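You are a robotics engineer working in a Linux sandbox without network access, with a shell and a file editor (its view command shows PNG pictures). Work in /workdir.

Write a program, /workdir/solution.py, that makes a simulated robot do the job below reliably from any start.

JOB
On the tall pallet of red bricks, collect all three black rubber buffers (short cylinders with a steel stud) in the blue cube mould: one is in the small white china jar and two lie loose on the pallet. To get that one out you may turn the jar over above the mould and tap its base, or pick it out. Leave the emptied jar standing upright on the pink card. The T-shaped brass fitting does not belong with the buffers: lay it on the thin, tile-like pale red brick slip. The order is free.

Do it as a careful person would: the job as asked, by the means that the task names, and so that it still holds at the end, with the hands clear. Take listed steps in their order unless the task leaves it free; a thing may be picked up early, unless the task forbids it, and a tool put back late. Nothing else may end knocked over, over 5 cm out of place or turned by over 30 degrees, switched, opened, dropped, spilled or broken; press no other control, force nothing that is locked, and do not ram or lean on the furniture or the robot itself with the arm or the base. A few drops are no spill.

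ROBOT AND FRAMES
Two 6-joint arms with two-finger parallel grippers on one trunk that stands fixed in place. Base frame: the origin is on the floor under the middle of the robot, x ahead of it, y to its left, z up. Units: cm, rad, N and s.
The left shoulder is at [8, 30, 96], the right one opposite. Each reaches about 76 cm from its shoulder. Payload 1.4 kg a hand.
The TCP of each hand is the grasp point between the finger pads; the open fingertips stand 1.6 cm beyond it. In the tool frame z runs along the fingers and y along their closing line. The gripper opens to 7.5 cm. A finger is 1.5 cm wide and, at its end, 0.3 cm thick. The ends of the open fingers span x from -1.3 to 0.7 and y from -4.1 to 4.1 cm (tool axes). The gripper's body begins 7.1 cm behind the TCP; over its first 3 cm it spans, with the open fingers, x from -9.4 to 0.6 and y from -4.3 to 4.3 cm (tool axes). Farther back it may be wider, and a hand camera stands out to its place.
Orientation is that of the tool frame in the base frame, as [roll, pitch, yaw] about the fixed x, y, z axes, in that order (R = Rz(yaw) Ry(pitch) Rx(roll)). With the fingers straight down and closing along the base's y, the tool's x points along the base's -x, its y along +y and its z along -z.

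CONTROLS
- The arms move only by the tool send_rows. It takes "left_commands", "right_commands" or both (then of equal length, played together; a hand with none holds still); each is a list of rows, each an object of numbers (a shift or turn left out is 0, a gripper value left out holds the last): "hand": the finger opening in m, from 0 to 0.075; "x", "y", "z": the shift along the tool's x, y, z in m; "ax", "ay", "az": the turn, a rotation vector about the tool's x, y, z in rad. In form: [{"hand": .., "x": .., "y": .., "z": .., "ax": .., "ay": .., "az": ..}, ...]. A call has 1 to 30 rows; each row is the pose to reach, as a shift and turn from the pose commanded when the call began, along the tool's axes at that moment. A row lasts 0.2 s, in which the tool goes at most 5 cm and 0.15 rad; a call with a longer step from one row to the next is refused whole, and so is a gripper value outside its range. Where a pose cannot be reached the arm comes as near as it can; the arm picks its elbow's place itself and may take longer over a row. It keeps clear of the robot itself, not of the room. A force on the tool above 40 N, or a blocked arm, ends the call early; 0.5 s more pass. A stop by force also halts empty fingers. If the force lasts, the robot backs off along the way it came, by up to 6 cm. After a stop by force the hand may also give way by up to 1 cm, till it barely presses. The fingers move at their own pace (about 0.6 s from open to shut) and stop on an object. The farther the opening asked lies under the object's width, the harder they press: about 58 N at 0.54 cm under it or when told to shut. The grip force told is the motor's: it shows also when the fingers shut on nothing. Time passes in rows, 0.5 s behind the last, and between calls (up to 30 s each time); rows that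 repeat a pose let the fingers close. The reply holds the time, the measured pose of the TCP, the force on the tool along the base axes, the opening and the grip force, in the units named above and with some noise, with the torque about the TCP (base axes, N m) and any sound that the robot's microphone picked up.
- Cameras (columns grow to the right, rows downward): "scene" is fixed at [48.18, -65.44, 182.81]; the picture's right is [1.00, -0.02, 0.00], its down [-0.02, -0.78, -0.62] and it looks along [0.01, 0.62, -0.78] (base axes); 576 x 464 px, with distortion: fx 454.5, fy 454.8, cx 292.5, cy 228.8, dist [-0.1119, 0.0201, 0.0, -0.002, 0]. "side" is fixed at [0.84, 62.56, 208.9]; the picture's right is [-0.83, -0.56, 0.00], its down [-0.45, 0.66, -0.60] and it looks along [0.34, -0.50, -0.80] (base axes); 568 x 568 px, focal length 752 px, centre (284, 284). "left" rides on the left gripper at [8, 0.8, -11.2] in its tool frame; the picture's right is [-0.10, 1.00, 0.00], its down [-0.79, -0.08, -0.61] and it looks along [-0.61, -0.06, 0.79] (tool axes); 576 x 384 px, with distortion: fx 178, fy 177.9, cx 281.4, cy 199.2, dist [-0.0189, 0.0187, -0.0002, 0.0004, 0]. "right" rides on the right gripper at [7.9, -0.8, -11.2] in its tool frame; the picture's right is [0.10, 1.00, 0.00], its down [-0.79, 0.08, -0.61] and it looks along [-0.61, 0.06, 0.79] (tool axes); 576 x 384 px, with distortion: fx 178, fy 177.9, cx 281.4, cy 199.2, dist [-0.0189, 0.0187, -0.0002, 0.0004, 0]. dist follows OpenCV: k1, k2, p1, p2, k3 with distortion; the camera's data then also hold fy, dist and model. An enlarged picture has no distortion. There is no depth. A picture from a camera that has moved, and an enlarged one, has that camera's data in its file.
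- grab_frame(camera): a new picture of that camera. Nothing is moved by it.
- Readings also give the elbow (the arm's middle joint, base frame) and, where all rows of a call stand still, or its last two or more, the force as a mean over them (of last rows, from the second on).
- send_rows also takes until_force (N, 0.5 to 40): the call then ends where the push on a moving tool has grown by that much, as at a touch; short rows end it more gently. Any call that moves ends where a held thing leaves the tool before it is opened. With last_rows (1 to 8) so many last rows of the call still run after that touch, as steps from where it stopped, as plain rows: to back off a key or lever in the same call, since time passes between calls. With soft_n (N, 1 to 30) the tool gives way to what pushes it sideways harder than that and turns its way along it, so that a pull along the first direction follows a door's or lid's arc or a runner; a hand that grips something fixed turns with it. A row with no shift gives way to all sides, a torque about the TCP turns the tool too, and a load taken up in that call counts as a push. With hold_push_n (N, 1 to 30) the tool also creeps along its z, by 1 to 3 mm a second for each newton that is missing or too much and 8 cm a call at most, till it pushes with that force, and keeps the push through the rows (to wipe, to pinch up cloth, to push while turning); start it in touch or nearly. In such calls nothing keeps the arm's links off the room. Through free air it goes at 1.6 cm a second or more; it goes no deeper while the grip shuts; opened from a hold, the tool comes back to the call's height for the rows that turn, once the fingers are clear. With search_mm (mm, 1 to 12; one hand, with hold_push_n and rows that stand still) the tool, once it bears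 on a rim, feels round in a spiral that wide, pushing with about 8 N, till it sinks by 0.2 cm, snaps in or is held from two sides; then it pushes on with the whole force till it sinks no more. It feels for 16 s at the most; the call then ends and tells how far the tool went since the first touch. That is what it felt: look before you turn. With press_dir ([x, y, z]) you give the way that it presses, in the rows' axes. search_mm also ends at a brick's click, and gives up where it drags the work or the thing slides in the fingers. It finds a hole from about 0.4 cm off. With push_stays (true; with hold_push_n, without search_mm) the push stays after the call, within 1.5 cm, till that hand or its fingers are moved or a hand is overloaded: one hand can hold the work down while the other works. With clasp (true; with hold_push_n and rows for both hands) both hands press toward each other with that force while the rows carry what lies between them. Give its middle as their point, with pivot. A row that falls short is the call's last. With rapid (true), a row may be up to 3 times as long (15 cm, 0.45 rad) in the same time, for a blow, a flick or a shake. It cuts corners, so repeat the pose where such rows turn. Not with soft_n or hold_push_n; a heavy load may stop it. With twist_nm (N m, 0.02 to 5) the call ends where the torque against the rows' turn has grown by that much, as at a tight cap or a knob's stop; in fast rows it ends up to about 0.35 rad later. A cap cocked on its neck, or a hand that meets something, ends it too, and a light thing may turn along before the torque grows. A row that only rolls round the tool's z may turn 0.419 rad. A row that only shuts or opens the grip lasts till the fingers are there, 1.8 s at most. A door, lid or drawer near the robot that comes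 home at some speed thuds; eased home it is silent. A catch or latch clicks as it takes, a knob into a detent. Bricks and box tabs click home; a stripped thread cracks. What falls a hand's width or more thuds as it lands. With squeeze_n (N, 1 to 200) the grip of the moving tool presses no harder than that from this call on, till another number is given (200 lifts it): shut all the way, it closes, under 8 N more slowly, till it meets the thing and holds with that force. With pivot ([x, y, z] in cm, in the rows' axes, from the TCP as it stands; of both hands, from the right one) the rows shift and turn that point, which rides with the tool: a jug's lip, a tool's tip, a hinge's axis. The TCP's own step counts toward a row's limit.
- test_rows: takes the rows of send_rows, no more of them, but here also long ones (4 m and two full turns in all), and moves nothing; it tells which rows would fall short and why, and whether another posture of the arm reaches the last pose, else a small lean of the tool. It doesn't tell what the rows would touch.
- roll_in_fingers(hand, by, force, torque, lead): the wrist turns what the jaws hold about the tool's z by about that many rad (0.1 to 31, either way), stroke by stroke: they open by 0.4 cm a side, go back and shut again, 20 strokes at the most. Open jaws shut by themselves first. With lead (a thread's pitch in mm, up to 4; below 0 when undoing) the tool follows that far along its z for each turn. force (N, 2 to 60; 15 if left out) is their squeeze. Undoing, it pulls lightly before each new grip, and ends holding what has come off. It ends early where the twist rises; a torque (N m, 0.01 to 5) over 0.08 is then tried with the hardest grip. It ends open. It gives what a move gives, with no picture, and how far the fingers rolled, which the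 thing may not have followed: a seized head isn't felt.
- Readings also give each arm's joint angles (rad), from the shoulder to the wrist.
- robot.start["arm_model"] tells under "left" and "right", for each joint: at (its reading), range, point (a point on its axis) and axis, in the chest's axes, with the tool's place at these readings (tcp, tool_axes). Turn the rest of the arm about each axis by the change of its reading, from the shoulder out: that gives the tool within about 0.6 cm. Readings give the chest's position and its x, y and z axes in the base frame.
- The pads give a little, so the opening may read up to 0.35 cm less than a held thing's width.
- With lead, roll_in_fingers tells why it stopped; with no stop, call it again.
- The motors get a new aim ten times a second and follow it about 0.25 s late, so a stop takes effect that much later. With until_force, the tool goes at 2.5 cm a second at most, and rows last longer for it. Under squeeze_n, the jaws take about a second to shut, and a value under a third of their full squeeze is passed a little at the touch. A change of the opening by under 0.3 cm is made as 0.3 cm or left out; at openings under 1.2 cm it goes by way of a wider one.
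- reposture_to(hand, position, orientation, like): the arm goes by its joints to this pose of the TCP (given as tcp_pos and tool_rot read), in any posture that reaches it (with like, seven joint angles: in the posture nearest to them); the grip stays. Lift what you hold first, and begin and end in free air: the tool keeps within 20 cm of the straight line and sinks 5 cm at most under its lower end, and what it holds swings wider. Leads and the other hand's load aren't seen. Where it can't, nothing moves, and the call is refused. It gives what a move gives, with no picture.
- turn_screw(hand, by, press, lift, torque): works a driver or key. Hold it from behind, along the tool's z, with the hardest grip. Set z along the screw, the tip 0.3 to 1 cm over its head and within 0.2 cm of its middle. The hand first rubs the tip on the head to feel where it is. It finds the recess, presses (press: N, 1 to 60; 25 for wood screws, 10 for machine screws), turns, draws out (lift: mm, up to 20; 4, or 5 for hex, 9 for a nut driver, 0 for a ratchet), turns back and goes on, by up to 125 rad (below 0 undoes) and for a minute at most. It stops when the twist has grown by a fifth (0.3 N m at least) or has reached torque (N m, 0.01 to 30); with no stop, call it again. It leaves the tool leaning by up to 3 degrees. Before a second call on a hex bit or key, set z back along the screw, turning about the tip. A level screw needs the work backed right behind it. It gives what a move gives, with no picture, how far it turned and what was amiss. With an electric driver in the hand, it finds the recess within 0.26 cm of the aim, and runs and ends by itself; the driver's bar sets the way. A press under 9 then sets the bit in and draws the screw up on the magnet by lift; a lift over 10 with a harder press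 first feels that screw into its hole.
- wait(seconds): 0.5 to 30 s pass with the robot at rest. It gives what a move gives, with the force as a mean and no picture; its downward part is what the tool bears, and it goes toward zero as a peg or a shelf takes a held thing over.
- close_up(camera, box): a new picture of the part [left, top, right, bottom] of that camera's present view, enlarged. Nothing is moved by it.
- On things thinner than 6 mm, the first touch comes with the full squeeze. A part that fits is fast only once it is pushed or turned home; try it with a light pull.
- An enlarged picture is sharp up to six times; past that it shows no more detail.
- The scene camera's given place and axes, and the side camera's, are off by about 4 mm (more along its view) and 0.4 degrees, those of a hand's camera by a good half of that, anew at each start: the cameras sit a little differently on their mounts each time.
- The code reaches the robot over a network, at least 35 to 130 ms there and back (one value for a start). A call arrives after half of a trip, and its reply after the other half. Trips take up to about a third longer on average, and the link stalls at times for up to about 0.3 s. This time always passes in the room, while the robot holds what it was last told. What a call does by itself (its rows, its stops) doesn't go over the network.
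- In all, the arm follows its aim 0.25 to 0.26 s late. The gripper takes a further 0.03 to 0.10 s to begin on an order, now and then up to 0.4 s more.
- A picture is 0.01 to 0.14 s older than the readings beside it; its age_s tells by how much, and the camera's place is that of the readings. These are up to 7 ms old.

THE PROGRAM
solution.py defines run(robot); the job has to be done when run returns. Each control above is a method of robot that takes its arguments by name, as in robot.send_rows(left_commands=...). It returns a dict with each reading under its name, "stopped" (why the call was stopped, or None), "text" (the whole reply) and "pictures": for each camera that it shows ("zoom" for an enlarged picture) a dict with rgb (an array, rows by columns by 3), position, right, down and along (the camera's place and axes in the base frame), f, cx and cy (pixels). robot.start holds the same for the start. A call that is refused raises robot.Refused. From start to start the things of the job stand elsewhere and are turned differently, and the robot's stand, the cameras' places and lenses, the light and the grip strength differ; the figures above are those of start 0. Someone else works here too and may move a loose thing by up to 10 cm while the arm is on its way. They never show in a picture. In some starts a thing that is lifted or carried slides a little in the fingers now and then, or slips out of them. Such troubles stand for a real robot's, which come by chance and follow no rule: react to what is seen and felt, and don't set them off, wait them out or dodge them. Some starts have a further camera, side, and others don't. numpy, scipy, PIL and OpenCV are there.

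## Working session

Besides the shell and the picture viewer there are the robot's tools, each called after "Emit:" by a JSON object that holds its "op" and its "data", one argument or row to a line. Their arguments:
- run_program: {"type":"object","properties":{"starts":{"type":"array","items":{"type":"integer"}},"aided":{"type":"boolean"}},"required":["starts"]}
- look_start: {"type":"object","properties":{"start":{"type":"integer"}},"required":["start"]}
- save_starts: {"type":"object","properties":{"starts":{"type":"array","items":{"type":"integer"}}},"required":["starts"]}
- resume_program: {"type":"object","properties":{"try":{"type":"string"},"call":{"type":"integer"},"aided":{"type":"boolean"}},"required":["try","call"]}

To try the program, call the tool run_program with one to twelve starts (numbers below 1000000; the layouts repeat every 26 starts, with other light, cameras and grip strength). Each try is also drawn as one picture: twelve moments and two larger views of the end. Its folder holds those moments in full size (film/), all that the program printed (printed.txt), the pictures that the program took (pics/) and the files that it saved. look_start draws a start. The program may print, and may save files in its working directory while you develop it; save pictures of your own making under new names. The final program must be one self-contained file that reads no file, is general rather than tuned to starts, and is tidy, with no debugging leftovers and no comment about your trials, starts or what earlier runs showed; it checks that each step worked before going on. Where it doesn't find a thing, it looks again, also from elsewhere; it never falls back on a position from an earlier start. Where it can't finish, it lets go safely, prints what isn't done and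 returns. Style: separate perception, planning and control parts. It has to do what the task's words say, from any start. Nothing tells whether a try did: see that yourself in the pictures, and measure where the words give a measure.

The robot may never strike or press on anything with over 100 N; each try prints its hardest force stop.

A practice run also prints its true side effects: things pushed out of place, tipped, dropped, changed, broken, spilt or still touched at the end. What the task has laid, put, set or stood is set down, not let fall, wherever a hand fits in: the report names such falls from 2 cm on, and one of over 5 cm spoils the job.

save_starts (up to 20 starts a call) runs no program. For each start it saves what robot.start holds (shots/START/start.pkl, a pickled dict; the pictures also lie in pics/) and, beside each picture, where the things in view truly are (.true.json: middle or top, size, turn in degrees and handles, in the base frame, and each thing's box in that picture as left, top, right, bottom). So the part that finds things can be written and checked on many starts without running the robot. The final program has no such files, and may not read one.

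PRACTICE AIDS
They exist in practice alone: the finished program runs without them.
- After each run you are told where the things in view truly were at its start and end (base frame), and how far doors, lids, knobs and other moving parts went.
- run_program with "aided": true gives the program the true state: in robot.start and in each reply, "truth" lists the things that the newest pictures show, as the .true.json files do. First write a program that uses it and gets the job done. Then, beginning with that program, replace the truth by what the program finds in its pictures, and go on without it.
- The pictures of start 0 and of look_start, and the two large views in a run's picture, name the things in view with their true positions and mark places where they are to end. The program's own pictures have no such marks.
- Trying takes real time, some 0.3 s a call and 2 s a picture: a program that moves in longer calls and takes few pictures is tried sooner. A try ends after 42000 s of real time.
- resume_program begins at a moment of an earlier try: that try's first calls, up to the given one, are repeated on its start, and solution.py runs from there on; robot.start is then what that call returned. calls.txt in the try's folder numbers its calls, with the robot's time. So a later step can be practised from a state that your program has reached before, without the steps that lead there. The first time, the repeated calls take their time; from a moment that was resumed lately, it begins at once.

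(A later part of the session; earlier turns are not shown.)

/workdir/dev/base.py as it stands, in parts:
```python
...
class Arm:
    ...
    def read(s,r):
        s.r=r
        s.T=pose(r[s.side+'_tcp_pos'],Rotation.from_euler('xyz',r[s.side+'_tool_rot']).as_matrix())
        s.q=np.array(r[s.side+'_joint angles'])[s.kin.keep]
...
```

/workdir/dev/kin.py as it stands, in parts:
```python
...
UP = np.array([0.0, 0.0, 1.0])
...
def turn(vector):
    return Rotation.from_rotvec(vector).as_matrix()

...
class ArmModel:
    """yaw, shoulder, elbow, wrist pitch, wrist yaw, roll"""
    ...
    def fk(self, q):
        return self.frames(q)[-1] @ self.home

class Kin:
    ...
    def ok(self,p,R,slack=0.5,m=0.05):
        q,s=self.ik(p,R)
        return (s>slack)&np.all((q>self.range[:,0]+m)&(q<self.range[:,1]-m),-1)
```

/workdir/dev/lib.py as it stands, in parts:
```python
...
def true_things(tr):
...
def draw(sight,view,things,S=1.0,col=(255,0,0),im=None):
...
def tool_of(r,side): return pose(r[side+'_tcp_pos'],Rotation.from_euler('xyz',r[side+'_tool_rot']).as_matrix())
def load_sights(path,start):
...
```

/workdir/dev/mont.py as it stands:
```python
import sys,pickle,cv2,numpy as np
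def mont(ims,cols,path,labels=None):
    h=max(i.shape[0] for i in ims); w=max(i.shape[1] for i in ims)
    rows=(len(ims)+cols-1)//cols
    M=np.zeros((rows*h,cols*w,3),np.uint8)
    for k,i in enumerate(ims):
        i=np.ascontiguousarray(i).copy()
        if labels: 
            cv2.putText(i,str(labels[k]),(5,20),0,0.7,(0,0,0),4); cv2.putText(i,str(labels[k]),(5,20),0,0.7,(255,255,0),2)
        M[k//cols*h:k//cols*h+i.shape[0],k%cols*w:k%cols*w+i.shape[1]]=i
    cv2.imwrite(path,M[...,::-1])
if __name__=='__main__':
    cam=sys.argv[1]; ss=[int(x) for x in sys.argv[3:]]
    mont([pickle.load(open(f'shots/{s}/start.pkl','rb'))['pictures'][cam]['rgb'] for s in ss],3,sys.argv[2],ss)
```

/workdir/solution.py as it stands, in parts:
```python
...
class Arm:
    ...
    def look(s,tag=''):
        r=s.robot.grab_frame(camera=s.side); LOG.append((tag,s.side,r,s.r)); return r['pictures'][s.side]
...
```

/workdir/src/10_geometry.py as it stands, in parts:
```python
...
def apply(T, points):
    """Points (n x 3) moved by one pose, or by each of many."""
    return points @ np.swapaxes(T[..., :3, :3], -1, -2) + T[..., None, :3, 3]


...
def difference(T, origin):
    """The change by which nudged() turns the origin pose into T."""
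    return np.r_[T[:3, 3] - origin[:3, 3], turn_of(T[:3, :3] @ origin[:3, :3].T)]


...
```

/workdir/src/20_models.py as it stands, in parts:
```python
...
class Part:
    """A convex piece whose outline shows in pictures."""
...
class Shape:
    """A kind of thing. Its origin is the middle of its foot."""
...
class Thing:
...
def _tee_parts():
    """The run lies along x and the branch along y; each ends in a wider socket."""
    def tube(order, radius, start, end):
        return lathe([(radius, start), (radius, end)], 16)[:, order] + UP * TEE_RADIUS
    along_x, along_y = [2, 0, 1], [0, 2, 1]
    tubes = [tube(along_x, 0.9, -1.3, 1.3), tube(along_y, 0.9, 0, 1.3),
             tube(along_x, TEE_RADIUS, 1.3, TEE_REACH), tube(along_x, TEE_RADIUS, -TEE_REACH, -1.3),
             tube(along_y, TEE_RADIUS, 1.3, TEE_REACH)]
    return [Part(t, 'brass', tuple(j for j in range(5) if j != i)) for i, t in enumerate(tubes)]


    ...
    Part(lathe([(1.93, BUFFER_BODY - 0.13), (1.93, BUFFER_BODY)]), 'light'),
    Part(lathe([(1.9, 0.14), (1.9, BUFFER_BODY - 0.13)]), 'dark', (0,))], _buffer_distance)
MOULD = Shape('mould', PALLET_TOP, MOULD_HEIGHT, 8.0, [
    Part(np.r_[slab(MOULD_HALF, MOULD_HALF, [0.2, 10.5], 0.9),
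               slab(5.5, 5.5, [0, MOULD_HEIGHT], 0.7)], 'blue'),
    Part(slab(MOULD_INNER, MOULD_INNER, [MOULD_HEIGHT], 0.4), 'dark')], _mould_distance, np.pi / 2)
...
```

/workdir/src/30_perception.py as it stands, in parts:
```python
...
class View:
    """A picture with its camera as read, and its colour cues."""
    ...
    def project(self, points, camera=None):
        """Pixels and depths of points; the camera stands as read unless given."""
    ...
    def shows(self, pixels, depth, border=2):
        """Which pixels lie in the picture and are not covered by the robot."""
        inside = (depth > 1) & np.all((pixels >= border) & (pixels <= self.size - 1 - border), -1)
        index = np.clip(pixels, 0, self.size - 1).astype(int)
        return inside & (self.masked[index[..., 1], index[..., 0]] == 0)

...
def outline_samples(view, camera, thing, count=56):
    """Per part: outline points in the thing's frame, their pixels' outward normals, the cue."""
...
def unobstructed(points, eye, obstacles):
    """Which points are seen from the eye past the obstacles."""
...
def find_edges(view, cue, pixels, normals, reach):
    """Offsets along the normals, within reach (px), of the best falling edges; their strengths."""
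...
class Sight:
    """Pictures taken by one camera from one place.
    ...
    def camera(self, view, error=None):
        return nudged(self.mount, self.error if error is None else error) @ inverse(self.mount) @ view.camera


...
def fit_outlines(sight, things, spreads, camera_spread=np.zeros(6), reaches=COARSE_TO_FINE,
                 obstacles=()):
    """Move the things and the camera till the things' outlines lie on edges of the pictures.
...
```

View /workdir/v/a.png

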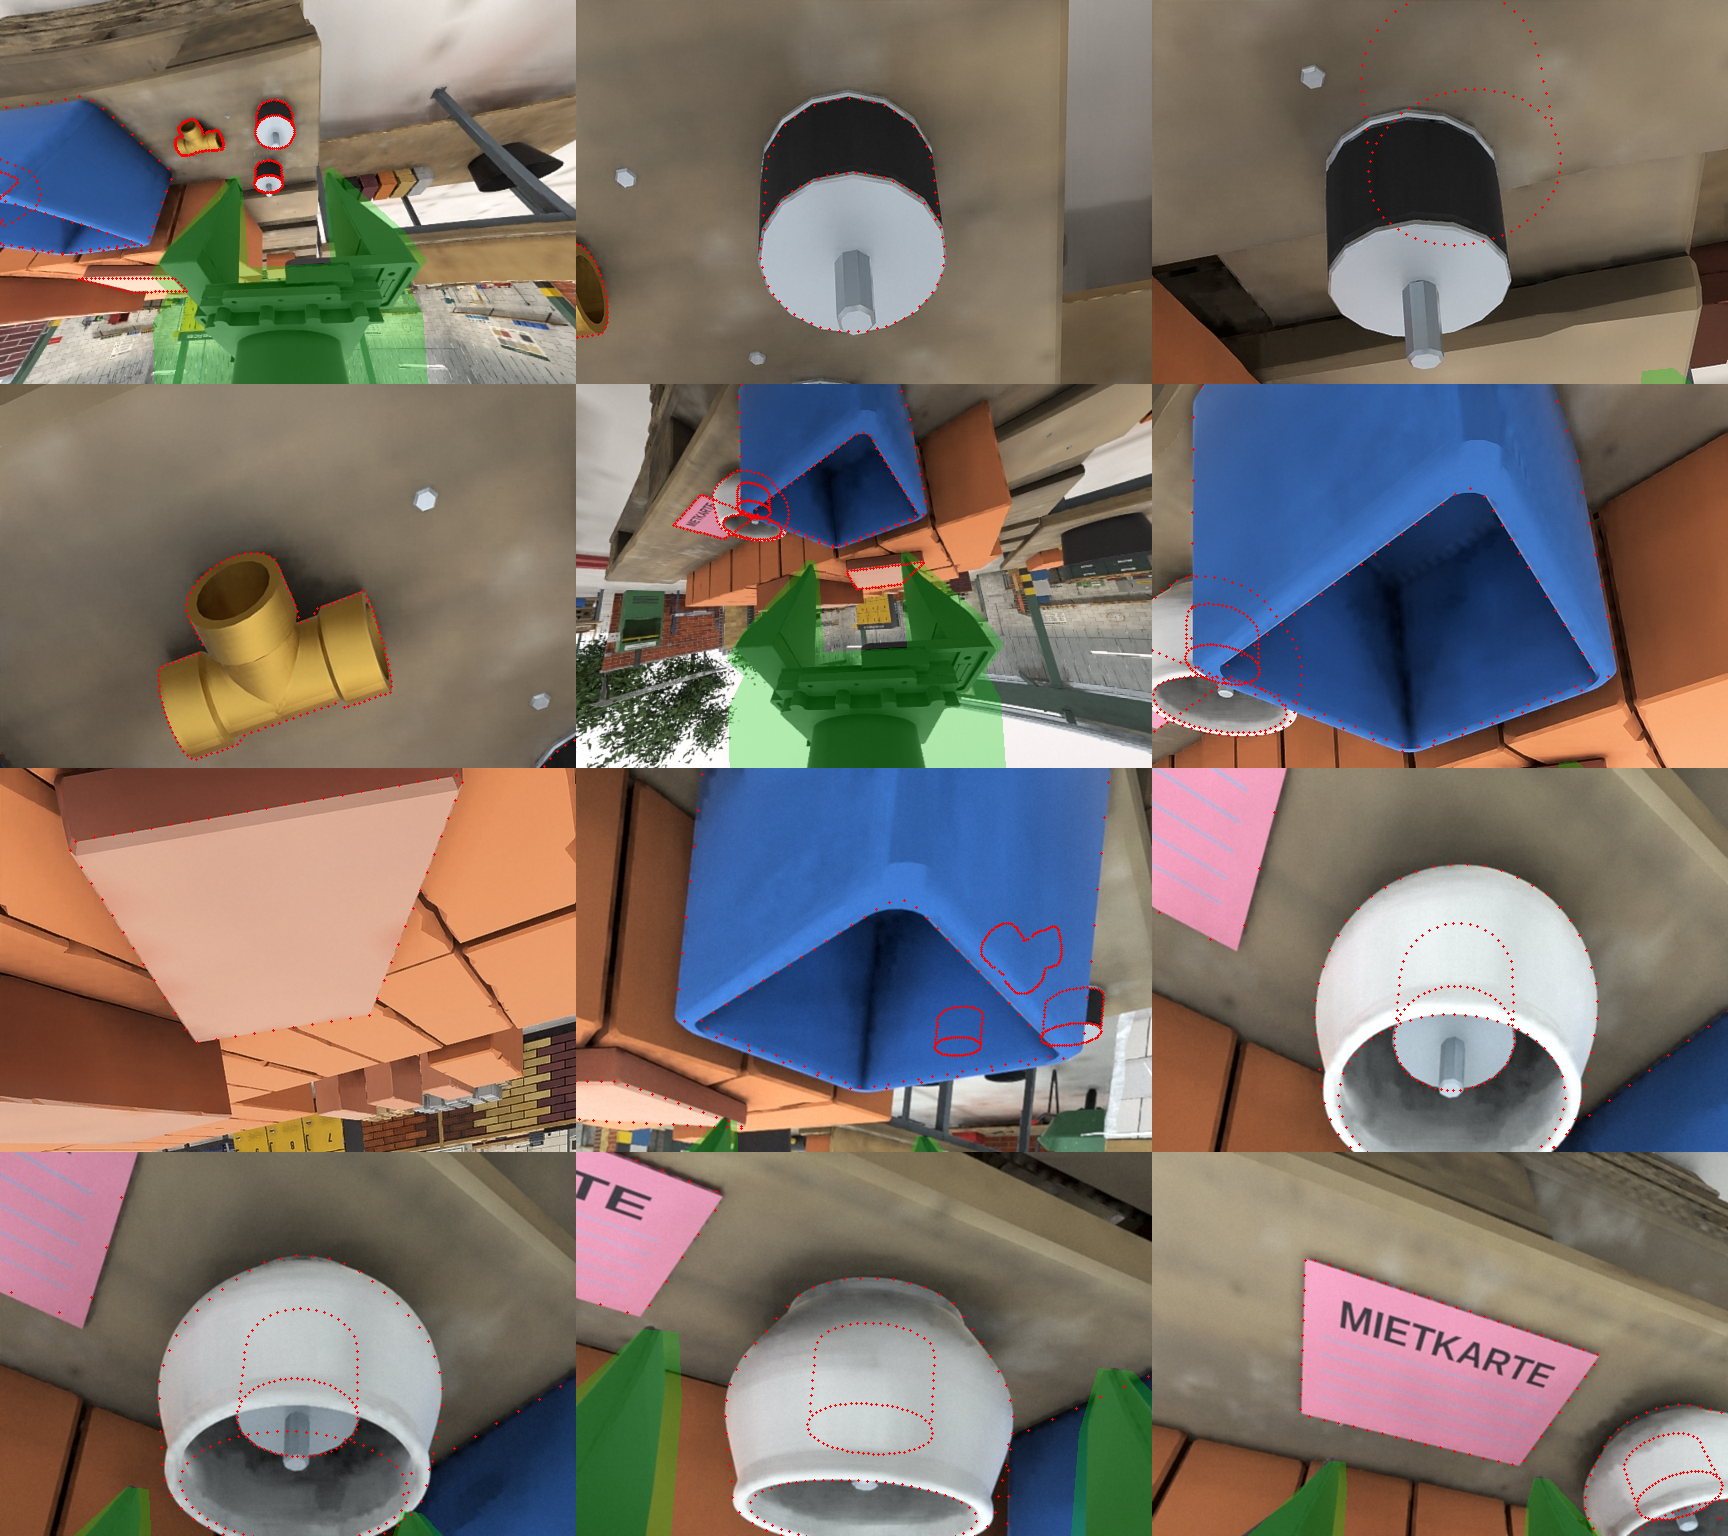

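```bash
cd /workdir; cat > dev/t2.py <<'E'
exec(open('/workdir/dev/lib.py').read())
import kin
res={}
def jac(m,q):
    T=m.fk(q); return np.array([difference(m.fk(q+1e-4*e),T)/1e-4 for e in np.eye(6)]).T
DATA=[]
for n in (7,1,12):
    S=load_sights(f'runs/005_start{n}/log.pkl',n)
    st=pickle.load(open(f'shots/{n}/start.pkl','rb'))
    dq={'left':None,'right':None}
    for s in S:
        m=kin.ArmModel(st['arm_model'][s.side],np.array(st['chest position'])); q=s.q[m.keep]; J=jac(m,q)
        th=[t for t in true_things(s.truth) if t.shape is not THICK_BRICK]
        cs=np.r_[[0.7]*3,[3*DEG]*3]
        full=Sight(s.views[:1],s.mount)
        full.error=J@(dq[s.side] if dq[s.side] is not None else np.array([0,1,1,2,0,0])*DEG)
        fit_outlines(full,th,[np.zeros(6)]*len(th),cs,reaches=(3,2,1.5,1,.7) if dq[s.side] is None else (1.5,1,.7),obstacles=th)
        s.error=full.error
        seen=fit_outlines(s,th,[np.r_[.04,.04,0,0,0,.01]]*len(th),cs,reaches=COARSE_TO_FINE[2:],obstacles=th)
        d=np.linalg.solve(J,s.error); dq[s.side]=d
        a=np.arctan2(s.mount[1,3]-m.points[0][1],s.mount[0,3]-6); Rz=turn(UP*a).T
        if len(sys.argv)>1: print(n,s.side[0],s.tag[:3],'r%.0f z%.0f'%(np.linalg.norm(s.mount[:2,3]-m.points[0][:2]),s.mount[2,3]),'t',Rz@s.error[:3],'w',(Rz@s.error[3:]/DEG).round(1),'dq',(d/DEG).round(1),'q',(q/DEG).round())
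        DATA.append((n,s.side,q,s.mount,s.error,sum(seen*[t.support for t in th])))
        if len(s.views)<2: continue
        v=s.views[1]; cam=s.camera(v)
        for t,sn in zip(th,seen):
            if t.support<.5 or sn<.5: continue
            for i,(pts,nr,cue) in enumerate(outline_samples(v,cam,t,120)):
                px,dep=v.project(apply(t.pose,pts),cam); ok=v.shows(px,dep,12)&unobstructed(apply(t.pose,pts),cam[:3,3],[o for o in th if o is not t])
                if ok.sum()<3: continue
                k=v.focal[0]/dep[ok]; off,stg=find_edges(v,cue,px[ok],nr[ok],0.35*k)
                g=stg>.2
                res.setdefault((t.shape.name,i),[]).append(np.c_[pts[ok][g],(off/k)[g]])
pickle.dump(DATA,open('v/err.pkl','wb'))
for key,a in sorted(res.items()):
    a=np.concatenate(a); print(key,len(a),'med %.3f'%np.median(a[:,3]),'mad %.3f'%np.median(abs(a[:,3])),end='  ')
    if key[0] in('jar','mould','buffer'):
        zs=np.round(a[:,2]*(2 if key[0]!='mould' else 0.7))/(2 if key[0]!='mould' else .7)
        print(' '.join('z%.1f:%.2f'%(z,np.median(a[zs==z,3])) for z in np.unique(zs) if (zs==z).sum()>8),end='')
        if key[0]=='mould':
            c=np.minimum(abs(a[:,0]),abs(a[:,1]))>4.6; top=a[:,2]>10.4
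            print(' top corner %.2f side %.2f'%(np.median(a[c&top,3]),np.median(a[~c&top,3])),end='')
    print()
E
python3 dev/t2.py v
```

```text
7 l buf r42 z111 t [-0.05  0.63 -0.64] w [ 0.8  3.8 -2. ] dq [-0.8  4.9 -7.2  6.  -0.6 -2.9] q [ 3. 25. 44. 81. 91.  1.]Traceback (most recent call last):
  File "/workdir/dev/t2.py", line 29, in <module>
    px,dep=v.project(apply(t.pose,pts),cam); ok=v.shows(px,dep,12)&unobstructed(apply(t.pose,pts),cam[:3,3],[o for o in th if o is not t])
                                                                   ~~~~~~~~~~~~^^^^^^^^^^^^^^^^^^^^^^^^^^^^^^^^^^^^^^^^^^^^^^^^^^^^^^^^^^^
  File "/workdir/src/30_perception.py", line 121, in unobstructed
    if obstacle.distance(rays[:, ::6]).min() < 1.5:
       ~~~~~~~~~~~~~~~~~~~~~~~~~~~~~~~~~~~^^
    return umr_minimum(a, axis, None, out, keepdims, initial, where)
ValueError: zero-size array to reduction operation minimum which has no identity
```

```bash
cd /workdir; sed -i 's/if obstacle.distance(rays\[:, ::6\]).min() < 1.5:/if (obstacle.distance(rays[:, ::6]) < 1.5).any():/' src/30_perception.py; sed -i "s/,'dq',(d\/DEG).round(1),'q',(q\/DEG).round())/,'q',(q\/DEG).round().astype(int))/" dev/t2.py; python3 dev/t2.py v
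```

```text
7 l buf r42 z111 t [-0.05  0.63 -0.64] w [ 0.8  3.8 -2. ] q [ 3 25 44 81 91  1]
7 l buf r46 z105 t [-0.16  0.37 -0.63] w [ 0.6  4.1 -1.8] q [ 3 37 39 80 90  0]
7 l buf r46 z103 t [-0.22  0.4  -0.54] w [ 0.5  4.  -1.7] q [ 3 40 40 80 90  0]
7 l buf r42 z110 t [-0.06  0.57 -0.66] w [ 0.8  4.  -2.1] q [ 3 27 43 82 90  0]
7 l buf r50 z111 t [ 0.   0.7 -1.1] w [ 1.   3.9 -1.1] q [ 5 31 41 66 90  0]
7 l buf r54 z105 t [-0.19  0.61 -1.16] w [ 1.3  4.  -0.9] q [ 5 40 40 60 90  0]
7 l buf r54 z103 t [-0.51  0.6  -1.17] w [ 0.7  3.9 -1.7] q [ 5 45 36 63 90  0]
7 l buf r50 z110 t [-0.    0.66 -1.15] w [ 1.   4.  -1.2] q [ 5 33 40 66 90  0]
7 l tee r44 z109 t [-0.19  0.58 -0.48] w [ 1.4  4.2 -1.7] q [14 30 41 81 90  0]
7 l tee r48 z104 t [-0.35  0.64 -0.49] w [ 1.3  3.8 -1.7] q [14 39 39 76 90  0]
7 l tee r44 z113 t [-0.11  0.5  -0.67] w [ 1.8  4.  -1.4] q [14 27 39 79 90  0]
7 l mou r46 z115 t [ 0.02  0.88 -0.9 ] w [ 2.1  4.4 -1. ] q [28 25 40 71 90  0]
7 l mou r52 z112 t [-0.18  0.73 -1.03] w [ 2.6  4.  -1.1] q [28 34 37 63 90  0]
7 l mou r53 z119 t [ 0.28  0.54 -1.27] w [ 3.5  4.  -0.8] q [28 28 37 55 90  0]
7 l sli r57 z123 t [ 0.47  0.54 -1.4 ] w [ 3.   3.9 -0.8] q [25 29 39 37 90  0]
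7 r mou r52 z116 t [-0.12 -1.19 -1.12] w [-1.4  5.9  1.1] q [37 29 40 57 90  0]
7 r mou r58 z112 t [-0.19 -0.98 -1.63] w [-1.5  6.1  1.3] q [37 37 39 46 90  0]
7 r sli r57 z123 t [ 0.48 -0.69 -1.66] w [-1.5  6.1  1.9] q [24 28 40 38 90  0]
7 r jar r49 z114 t [-0.19 -0.49 -1.32] w [-0.6  5.4  1.8] q [23 29 39 67 90  0]
7 r jar r51 z109 t [-0.   -0.63 -1.44] w [-0.1  6.6  2.2] q [23 33 42 65 90  0]
7 r jar r51 z105 t [-0.35 -0.46 -1.37] w [-0.3  7.   2. ] q [23 39 40 68 90  0]
7 r jar r39 z104 t [ 1.63 -1.05  0.57] w [0.9 7.5 3.3] q [24  1 95 45 90  0]
7 r car r45 z109 t [-0.15 -0.15 -1.14] w [0.7 6.3 2.6] q [ 9 32 39 79 90 -1]
7 r car r47 z104 t [-0.44 -0.19 -1.14] w [0.9 5.9 2.6] q [ 9 39 40 77 90  0]
1 l buf r50 z111 t [-0.28  0.41 -0.3 ] w [ 2.4  2.4 -4.1] q [ 8 31 41 67 90  1]
1 l buf r53 z105 t [-0.34  0.37 -0.39] w [ 2.2  2.5 -4.1] q [ 8 41 38 63 90  0]
1 l buf r53 z103 t [-0.39  0.29 -0.28] w [ 2.1  2.5 -4.1] q [ 8 42 40 63 90  0]
1 l buf r50 z110 t [-0.28  0.29 -0.38] w [ 2.3  2.5 -4.3] q [ 8 32 39 68 90  0]
1 l buf r64 z111 t [ 0.09  0.46 -0.93] w [ 3.6  3.7 -2.7] q [ 9 45 35 34 90  0]
1 l buf r68 z105 t [-0.05  0.23 -1.11] w [ 5.   2.8 -4.6] q [ 9 50 40 21 90  0]
1 l buf r68 z103 t [-0.24  0.29 -1.03] w [ 4.6  3.  -4.5] q [ 9 52 40 22 90  0]
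1 l buf r64 z110 t [ 0.05  0.53 -1.36] w [ 3.4  2.4 -3.5] q [ 9 46 35 34 90  0]
1 l tee r44 z109 t [-0.37  0.36  0.08] w [ 2.   2.5 -4.6] q [23 31 40 82 90  0]
1 l tee r48 z104 t [-0.46  0.48  0.1 ] w [ 1.7  2.4 -4.6] q [23 38 40 76 90  0]
1 l tee r44 z113 t [-0.39  0.35 -0.07] w [ 2.6  2.4 -4.3] q [23 27 39 79 90  0]
1 l mou r49 z116 t [-0.28  0.53 -0.37] w [ 3.6  2.8 -3.7] q [34 27 39 65 90  0]
1 l mou r55 z112 t [-0.31  0.52 -0.7 ] w [ 3.9  2.7 -3.4] q [34 34 40 54 90  0]
1 l mou r55 z119 t [-0.33  0.52 -0.81] w [ 5.   2.4 -3. ] q [34 30 38 48 90  0]
1 l sli r61 z123 t [ 0.15  0.15 -0.94] w [ 5.5  2.8 -1.8] q [31 34 39 26 90  0]
1 r mou r48 z116 t [ 0.58  0.52 -0.  ] w [-1.   4.2 -3.2] q [33 26 39 66 91  1]
1 r mou r54 z112 t [-0.02  0.22 -0.09] w [ 1.3  1.3 -3. ] q [33 33 41 55 90  0]
1 r sli r54 z123 t [ 0.33  0.32 -0.17] w [ 2.4  0.6 -1.8] q [17 26 37 48 90  0]
1 r jar r46 z114 t [-0.03  0.28 -0.15] w [ 1.3  0.5 -2.9] q [16 27 39 74 90  0]
1 r jar r48 z109 t [ 0.    0.25 -0.11] w [ 0.9  0.7 -3.2] q [16 34 36 75 90  0]
1 r jar r48 z105 t [-0.03  0.21 -0.15] w [ 0.6  0.6 -3.3] q [16 39 37 77 90  0]
1 r jar r36 z105 t [ 0.06 -0.14 -0.25] w [ 1.5  0.5 -2.3] q [16 -4 99 48 90  0]
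1 r car r42 z109 t [ 0.16  0.3  -0.22] w [ 0.5  0.7 -3.1] q [-3 27 46 81 90  0]
1 r car r44 z104 t [ 0.14  0.08 -0.17] w [ 0.   0.7 -3.4] q [-3 37 41 84 90  0]
12 l buf r45 z111 t [-1.1  -2.69 -2.43] w [ 1.9 -0.2  4.2] q [ 3 30 38 80 90  0]
12 l buf r48 z105 t [-1.55 -2.8  -2.  ] w [ 3.3 -2.   9.1] q [ 3 38 39 75 90  0]
12 l buf r49 z103 t [-0.65 -2.67 -2.19] w [ 1.9 -2.2  6.2] q [ 3 41 38 76 90  0]
12 l buf r45 z110 t [0.04 0.21 0.23] w [-0.4 -0.6 -1.2] q [ 3 31 37 80 90  0]
12 l buf r53 z111 t [0.35 0.37 0.1 ] w [-0.7 -0.  -1.6] q [ 6 35 36 62 90  0]
12 l buf r57 z105 t [ 0.27  0.31 -0.06] w [-1.2  0.2 -1.9] q [ 6 42 40 54 90  0]
12 l buf r57 z103 t [ 0.21  0.18 -0.  ] w [-0.7 -0.1 -1.6] q [ 6 46 36 56 90  0]
12 l buf r53 z110 t [ 0.41  0.32 -0.03] w [-0.8  0.1 -1.5] q [ 6 37 36 62 90  0]
12 l tee r46 z110 t [-0.05  0.01  0.27] w [-0.1 -0.7 -0.9] q [14 34 34 81 90  0]
12 l tee r50 z104 t [-0.07  0.15  0.1 ] w [-0.5 -1.1 -1.2] q [14 39 40 72 90  0]
12 l tee r46 z113 t [-0.03 -0.02  0.35] w [ 0.2 -0.6 -1. ] q [14 28 38 75 90  0]
12 l mou r47 z115 t [ 0.22 -0.2   0.16] w [ 0.4 -0.4 -0.9] q [28 25 40 69 90  0]
12 l mou r53 z112 t [ 0.12 -0.34  0.12] w [ 0.8 -0.7 -1.3] q [28 33 38 61 90  0]
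12 l mou r54 z119 t [-0.32 -0.43  0.24] w [ 1.  -0.9 -1. ] q [28 29 37 54 90  0]
12 l sli r58 z123 t [-0.27 -0.48  0.52] w [ 1.3 -0.7 -1. ] q [27 30 40 34 90  0]
12 r mou r53 z116 t [ 2.44 -0.46 -2.14] w [-0.2  4.7  0.4] q [36 30 37 58 90  0]
12 r mou r58 z112 t [ 1.73 -0.14 -1.99] w [-1.8  4.   0.7] q [36 38 38 46 90  0]
12 r sli r56 z122 t [ 0.66  0.12 -0.52] w [-4.4  2.2  0.7] q [22 29 39 42 90  0]
12 r jar r48 z114 t [ 0.38 -0.09 -0.47] w [-3.8  2.   1.7] q [23 28 39 69 90  0]
12 r jar r50 z109 t [ 0.69 -0.14 -0.67] w [-3.6  3.3  2.1] q [23 34 39 68 90  0]
12 r jar r50 z105 t [ 0.56 -0.15 -0.56] w [-3.2  3.1  2.4] q [23 39 37 72 90  0]
12 r jar r38 z104 t [ 1.75 -0.51  1.87] w [-2.2  1.6  1.8] q [24 -1 97 45 90  0]
12 r car r43 z109 t [ 0.46  0.06 -0.28] w [-2.5  2.4  3.3] q [ 9 29 44 81 90  0]
12 r car r45 z104 t [ 0.4   0.1  -0.27] w [-2.2  2.5  3.4] q [ 9 39 39 82 90  0]
('buffer', 0) 2734 med 0.017 mad 0.020  z3.0:0.02
('buffer', 1) 1603 med 0.030 mad 0.035  z0.0:0.01 z0.5:0.06 z1.0:0.07 z1.5:0.06 z2.0:0.06 z2.5:0.06
('card', 0) 757 med -0.004 mad 0.009  
('jar', 0) 1576 med 0.010 mad 0.027  z0.0:-0.00 z0.5:-0.03 z1.0:0.00 z1.5:-0.01 z2.0:0.04 z2.5:0.00 z3.0:0.02 z3.5:0.01 z4.0:0.01 z4.5:-0.04 z5.0:-0.07 z5.5:-0.08 z6.0:0.04 z6.5:0.04
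('jar', 1) 1383 med 0.025 mad 0.032  z6.5:0.02
('mould', 0) 714 med -0.014 mad 0.038  z0.0:-0.13 z1.4:-0.01 z2.9:-0.02 z4.3:-0.02 z5.7:-0.02 z7.1:-0.02 z8.6:-0.02 z10.0:-0.00 z11.4:0.04 top corner 0.01 side 0.02
('mould', 1) 657 med 0.018 mad 0.022  z11.4:0.02 top corner -0.02 side 0.02
('slip', 0) 700 med 0.005 mad 0.014  
('tee', 0) 276 med -0.050 mad 0.050  
('tee', 1) 12 med -0.056 mad 0.056  
('tee', 2) 881 med -0.025 mad 0.025  
('tee', 3) 667 med -0.023 mad 0.023  
('tee', 4) 748 med -0.006 mad 0.016  
```

```bash
cd /workdir
sed -i 's/Part(lathe(\[(1.93, BUFFER_BODY - 0.13), (1.93, BUFFER_BODY)\]), .light.),/Part(lathe([(1.94, BUFFER_BODY - 0.13), (1.94, BUFFER_BODY)]), '"'light'"'),/; s/Part(lathe(\[(1.9, 0.14), (1.9, BUFFER_BODY - 0.13)\])/Part(lathe([(1.94, 0.16), (1.94, BUFFER_BODY - 0.13)])/; s/slab(MOULD_HALF, MOULD_HALF, \[0.2, 10.5\], 0.9)/slab(MOULD_HALF, MOULD_HALF, [0.4, 10.55], 0.9)/; s/slab(5.5, 5.5, \[0, MOULD_HEIGHT\], 0.7)/slab(5.5, 5.5, [0.1, MOULD_HEIGHT], 0.7)/; s/tube(along_x, 0.9, -1.3, 1.3), tube(along_y, 0.9, 0, 1.3)/tube(along_x, 0.87, -1.3, 1.3), tube(along_y, 0.87, 0, 1.3)/' src/20_models.py
cat > dev/t3.py <<'E'
exec(open('/workdir/dev/lib.py').read())
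def finger_shape(opening,sec,edge):
    parts=[]
    for sg in (1,-1):
        for rows in (sec[:3],sec[2:]):
            parts.append(np.array([[x,sg*(opening/2+y),z] for z,e,t in rows for x,y in ((edge,0),(edge,t),(e,0),(e,0.3))]))
    P=[Part(parts[0],'dark',(2,)),Part(parts[2],'dark',(3,)),Part(parts[1],'dark',(0,2)),Part(parts[3],'dark',(1,3))]
    return Shape('f',0,0,3,P,lambda p:np.full(p.shape[:-1],9.))
sec=np.array([[1.6,-0.55,0.25],[0,-1.9,0.55],[-2.85,-4.2,1.4],[-5.5,-7,2.2]])
L=pickle.load(open('runs/004_start7/log.pkl','rb'))
ims=[]
for i,l in enumerate(L):
    if l[0]=='Rz' and len(ims)<2:
        T=tool_of(L[i-1][3],'right'); v=View(l[2]['pictures']['zoom'],np.ones(3)); s=Sight([v],T)
        f=Thing(finger_shape(7.5,sec,.65),T)
        im=draw(s,v,[f],3,(0,255,0))
        fit_outlines(s,[f],[np.zeros(6)],np.r_[.3,.3,.3,[.3*DEG]*3],reaches=(.7,.5,.3,.2))
        print(T[:3,:3].T@s.error[:3],f.support)
        ims.append(draw(s,v,[f],3,im=im)[600:,200:1600])
mont(ims,1,'v/a.png')
E_={'left':[],'right':[]}
for n in range(40):
    st=pickle.load(open(f'shots/{n}/start.pkl','rb'))
    for side in E_:
        T=tool_of(st,side); v=View(st['pictures'][side],np.ones(3)); s=Sight([v],T)
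        f=Thing(finger_shape(7.5,sec,.65),T)
        fit_outlines(s,[f],[np.zeros(6)],np.r_[.3,.3,.3,[.3*DEG]*3],reaches=(.7,.5,.3,.2))
        E_[side].append(np.r_[v.camera[:3,:3].T@s.error[:3],f.support])
for k,a in E_.items():
    a=np.array(a); a=a[a[:,3]>.6]; print(k,len(a),a.mean(0),a.std(0),a.min(0),a.max(0))
E
python3 dev/t3.py
```

```text
[-0.26  0.09  0.24] 0.4383561643835616
[-0.26  0.1   0.12] 0.6081081081081081
left 20 [ 0.12 -0.26  0.14  0.68] [0.14 0.13 0.2  0.06] [-0.11 -0.59 -0.26  0.62] [ 0.41 -0.04  0.46  0.84]
right 1 [ 0.2  -0.11  0.17  0.66] [0. 0. 0. 0.] [ 0.2  -0.11  0.17  0.66] [ 0.2  -0.11  0.17  0.66]
```

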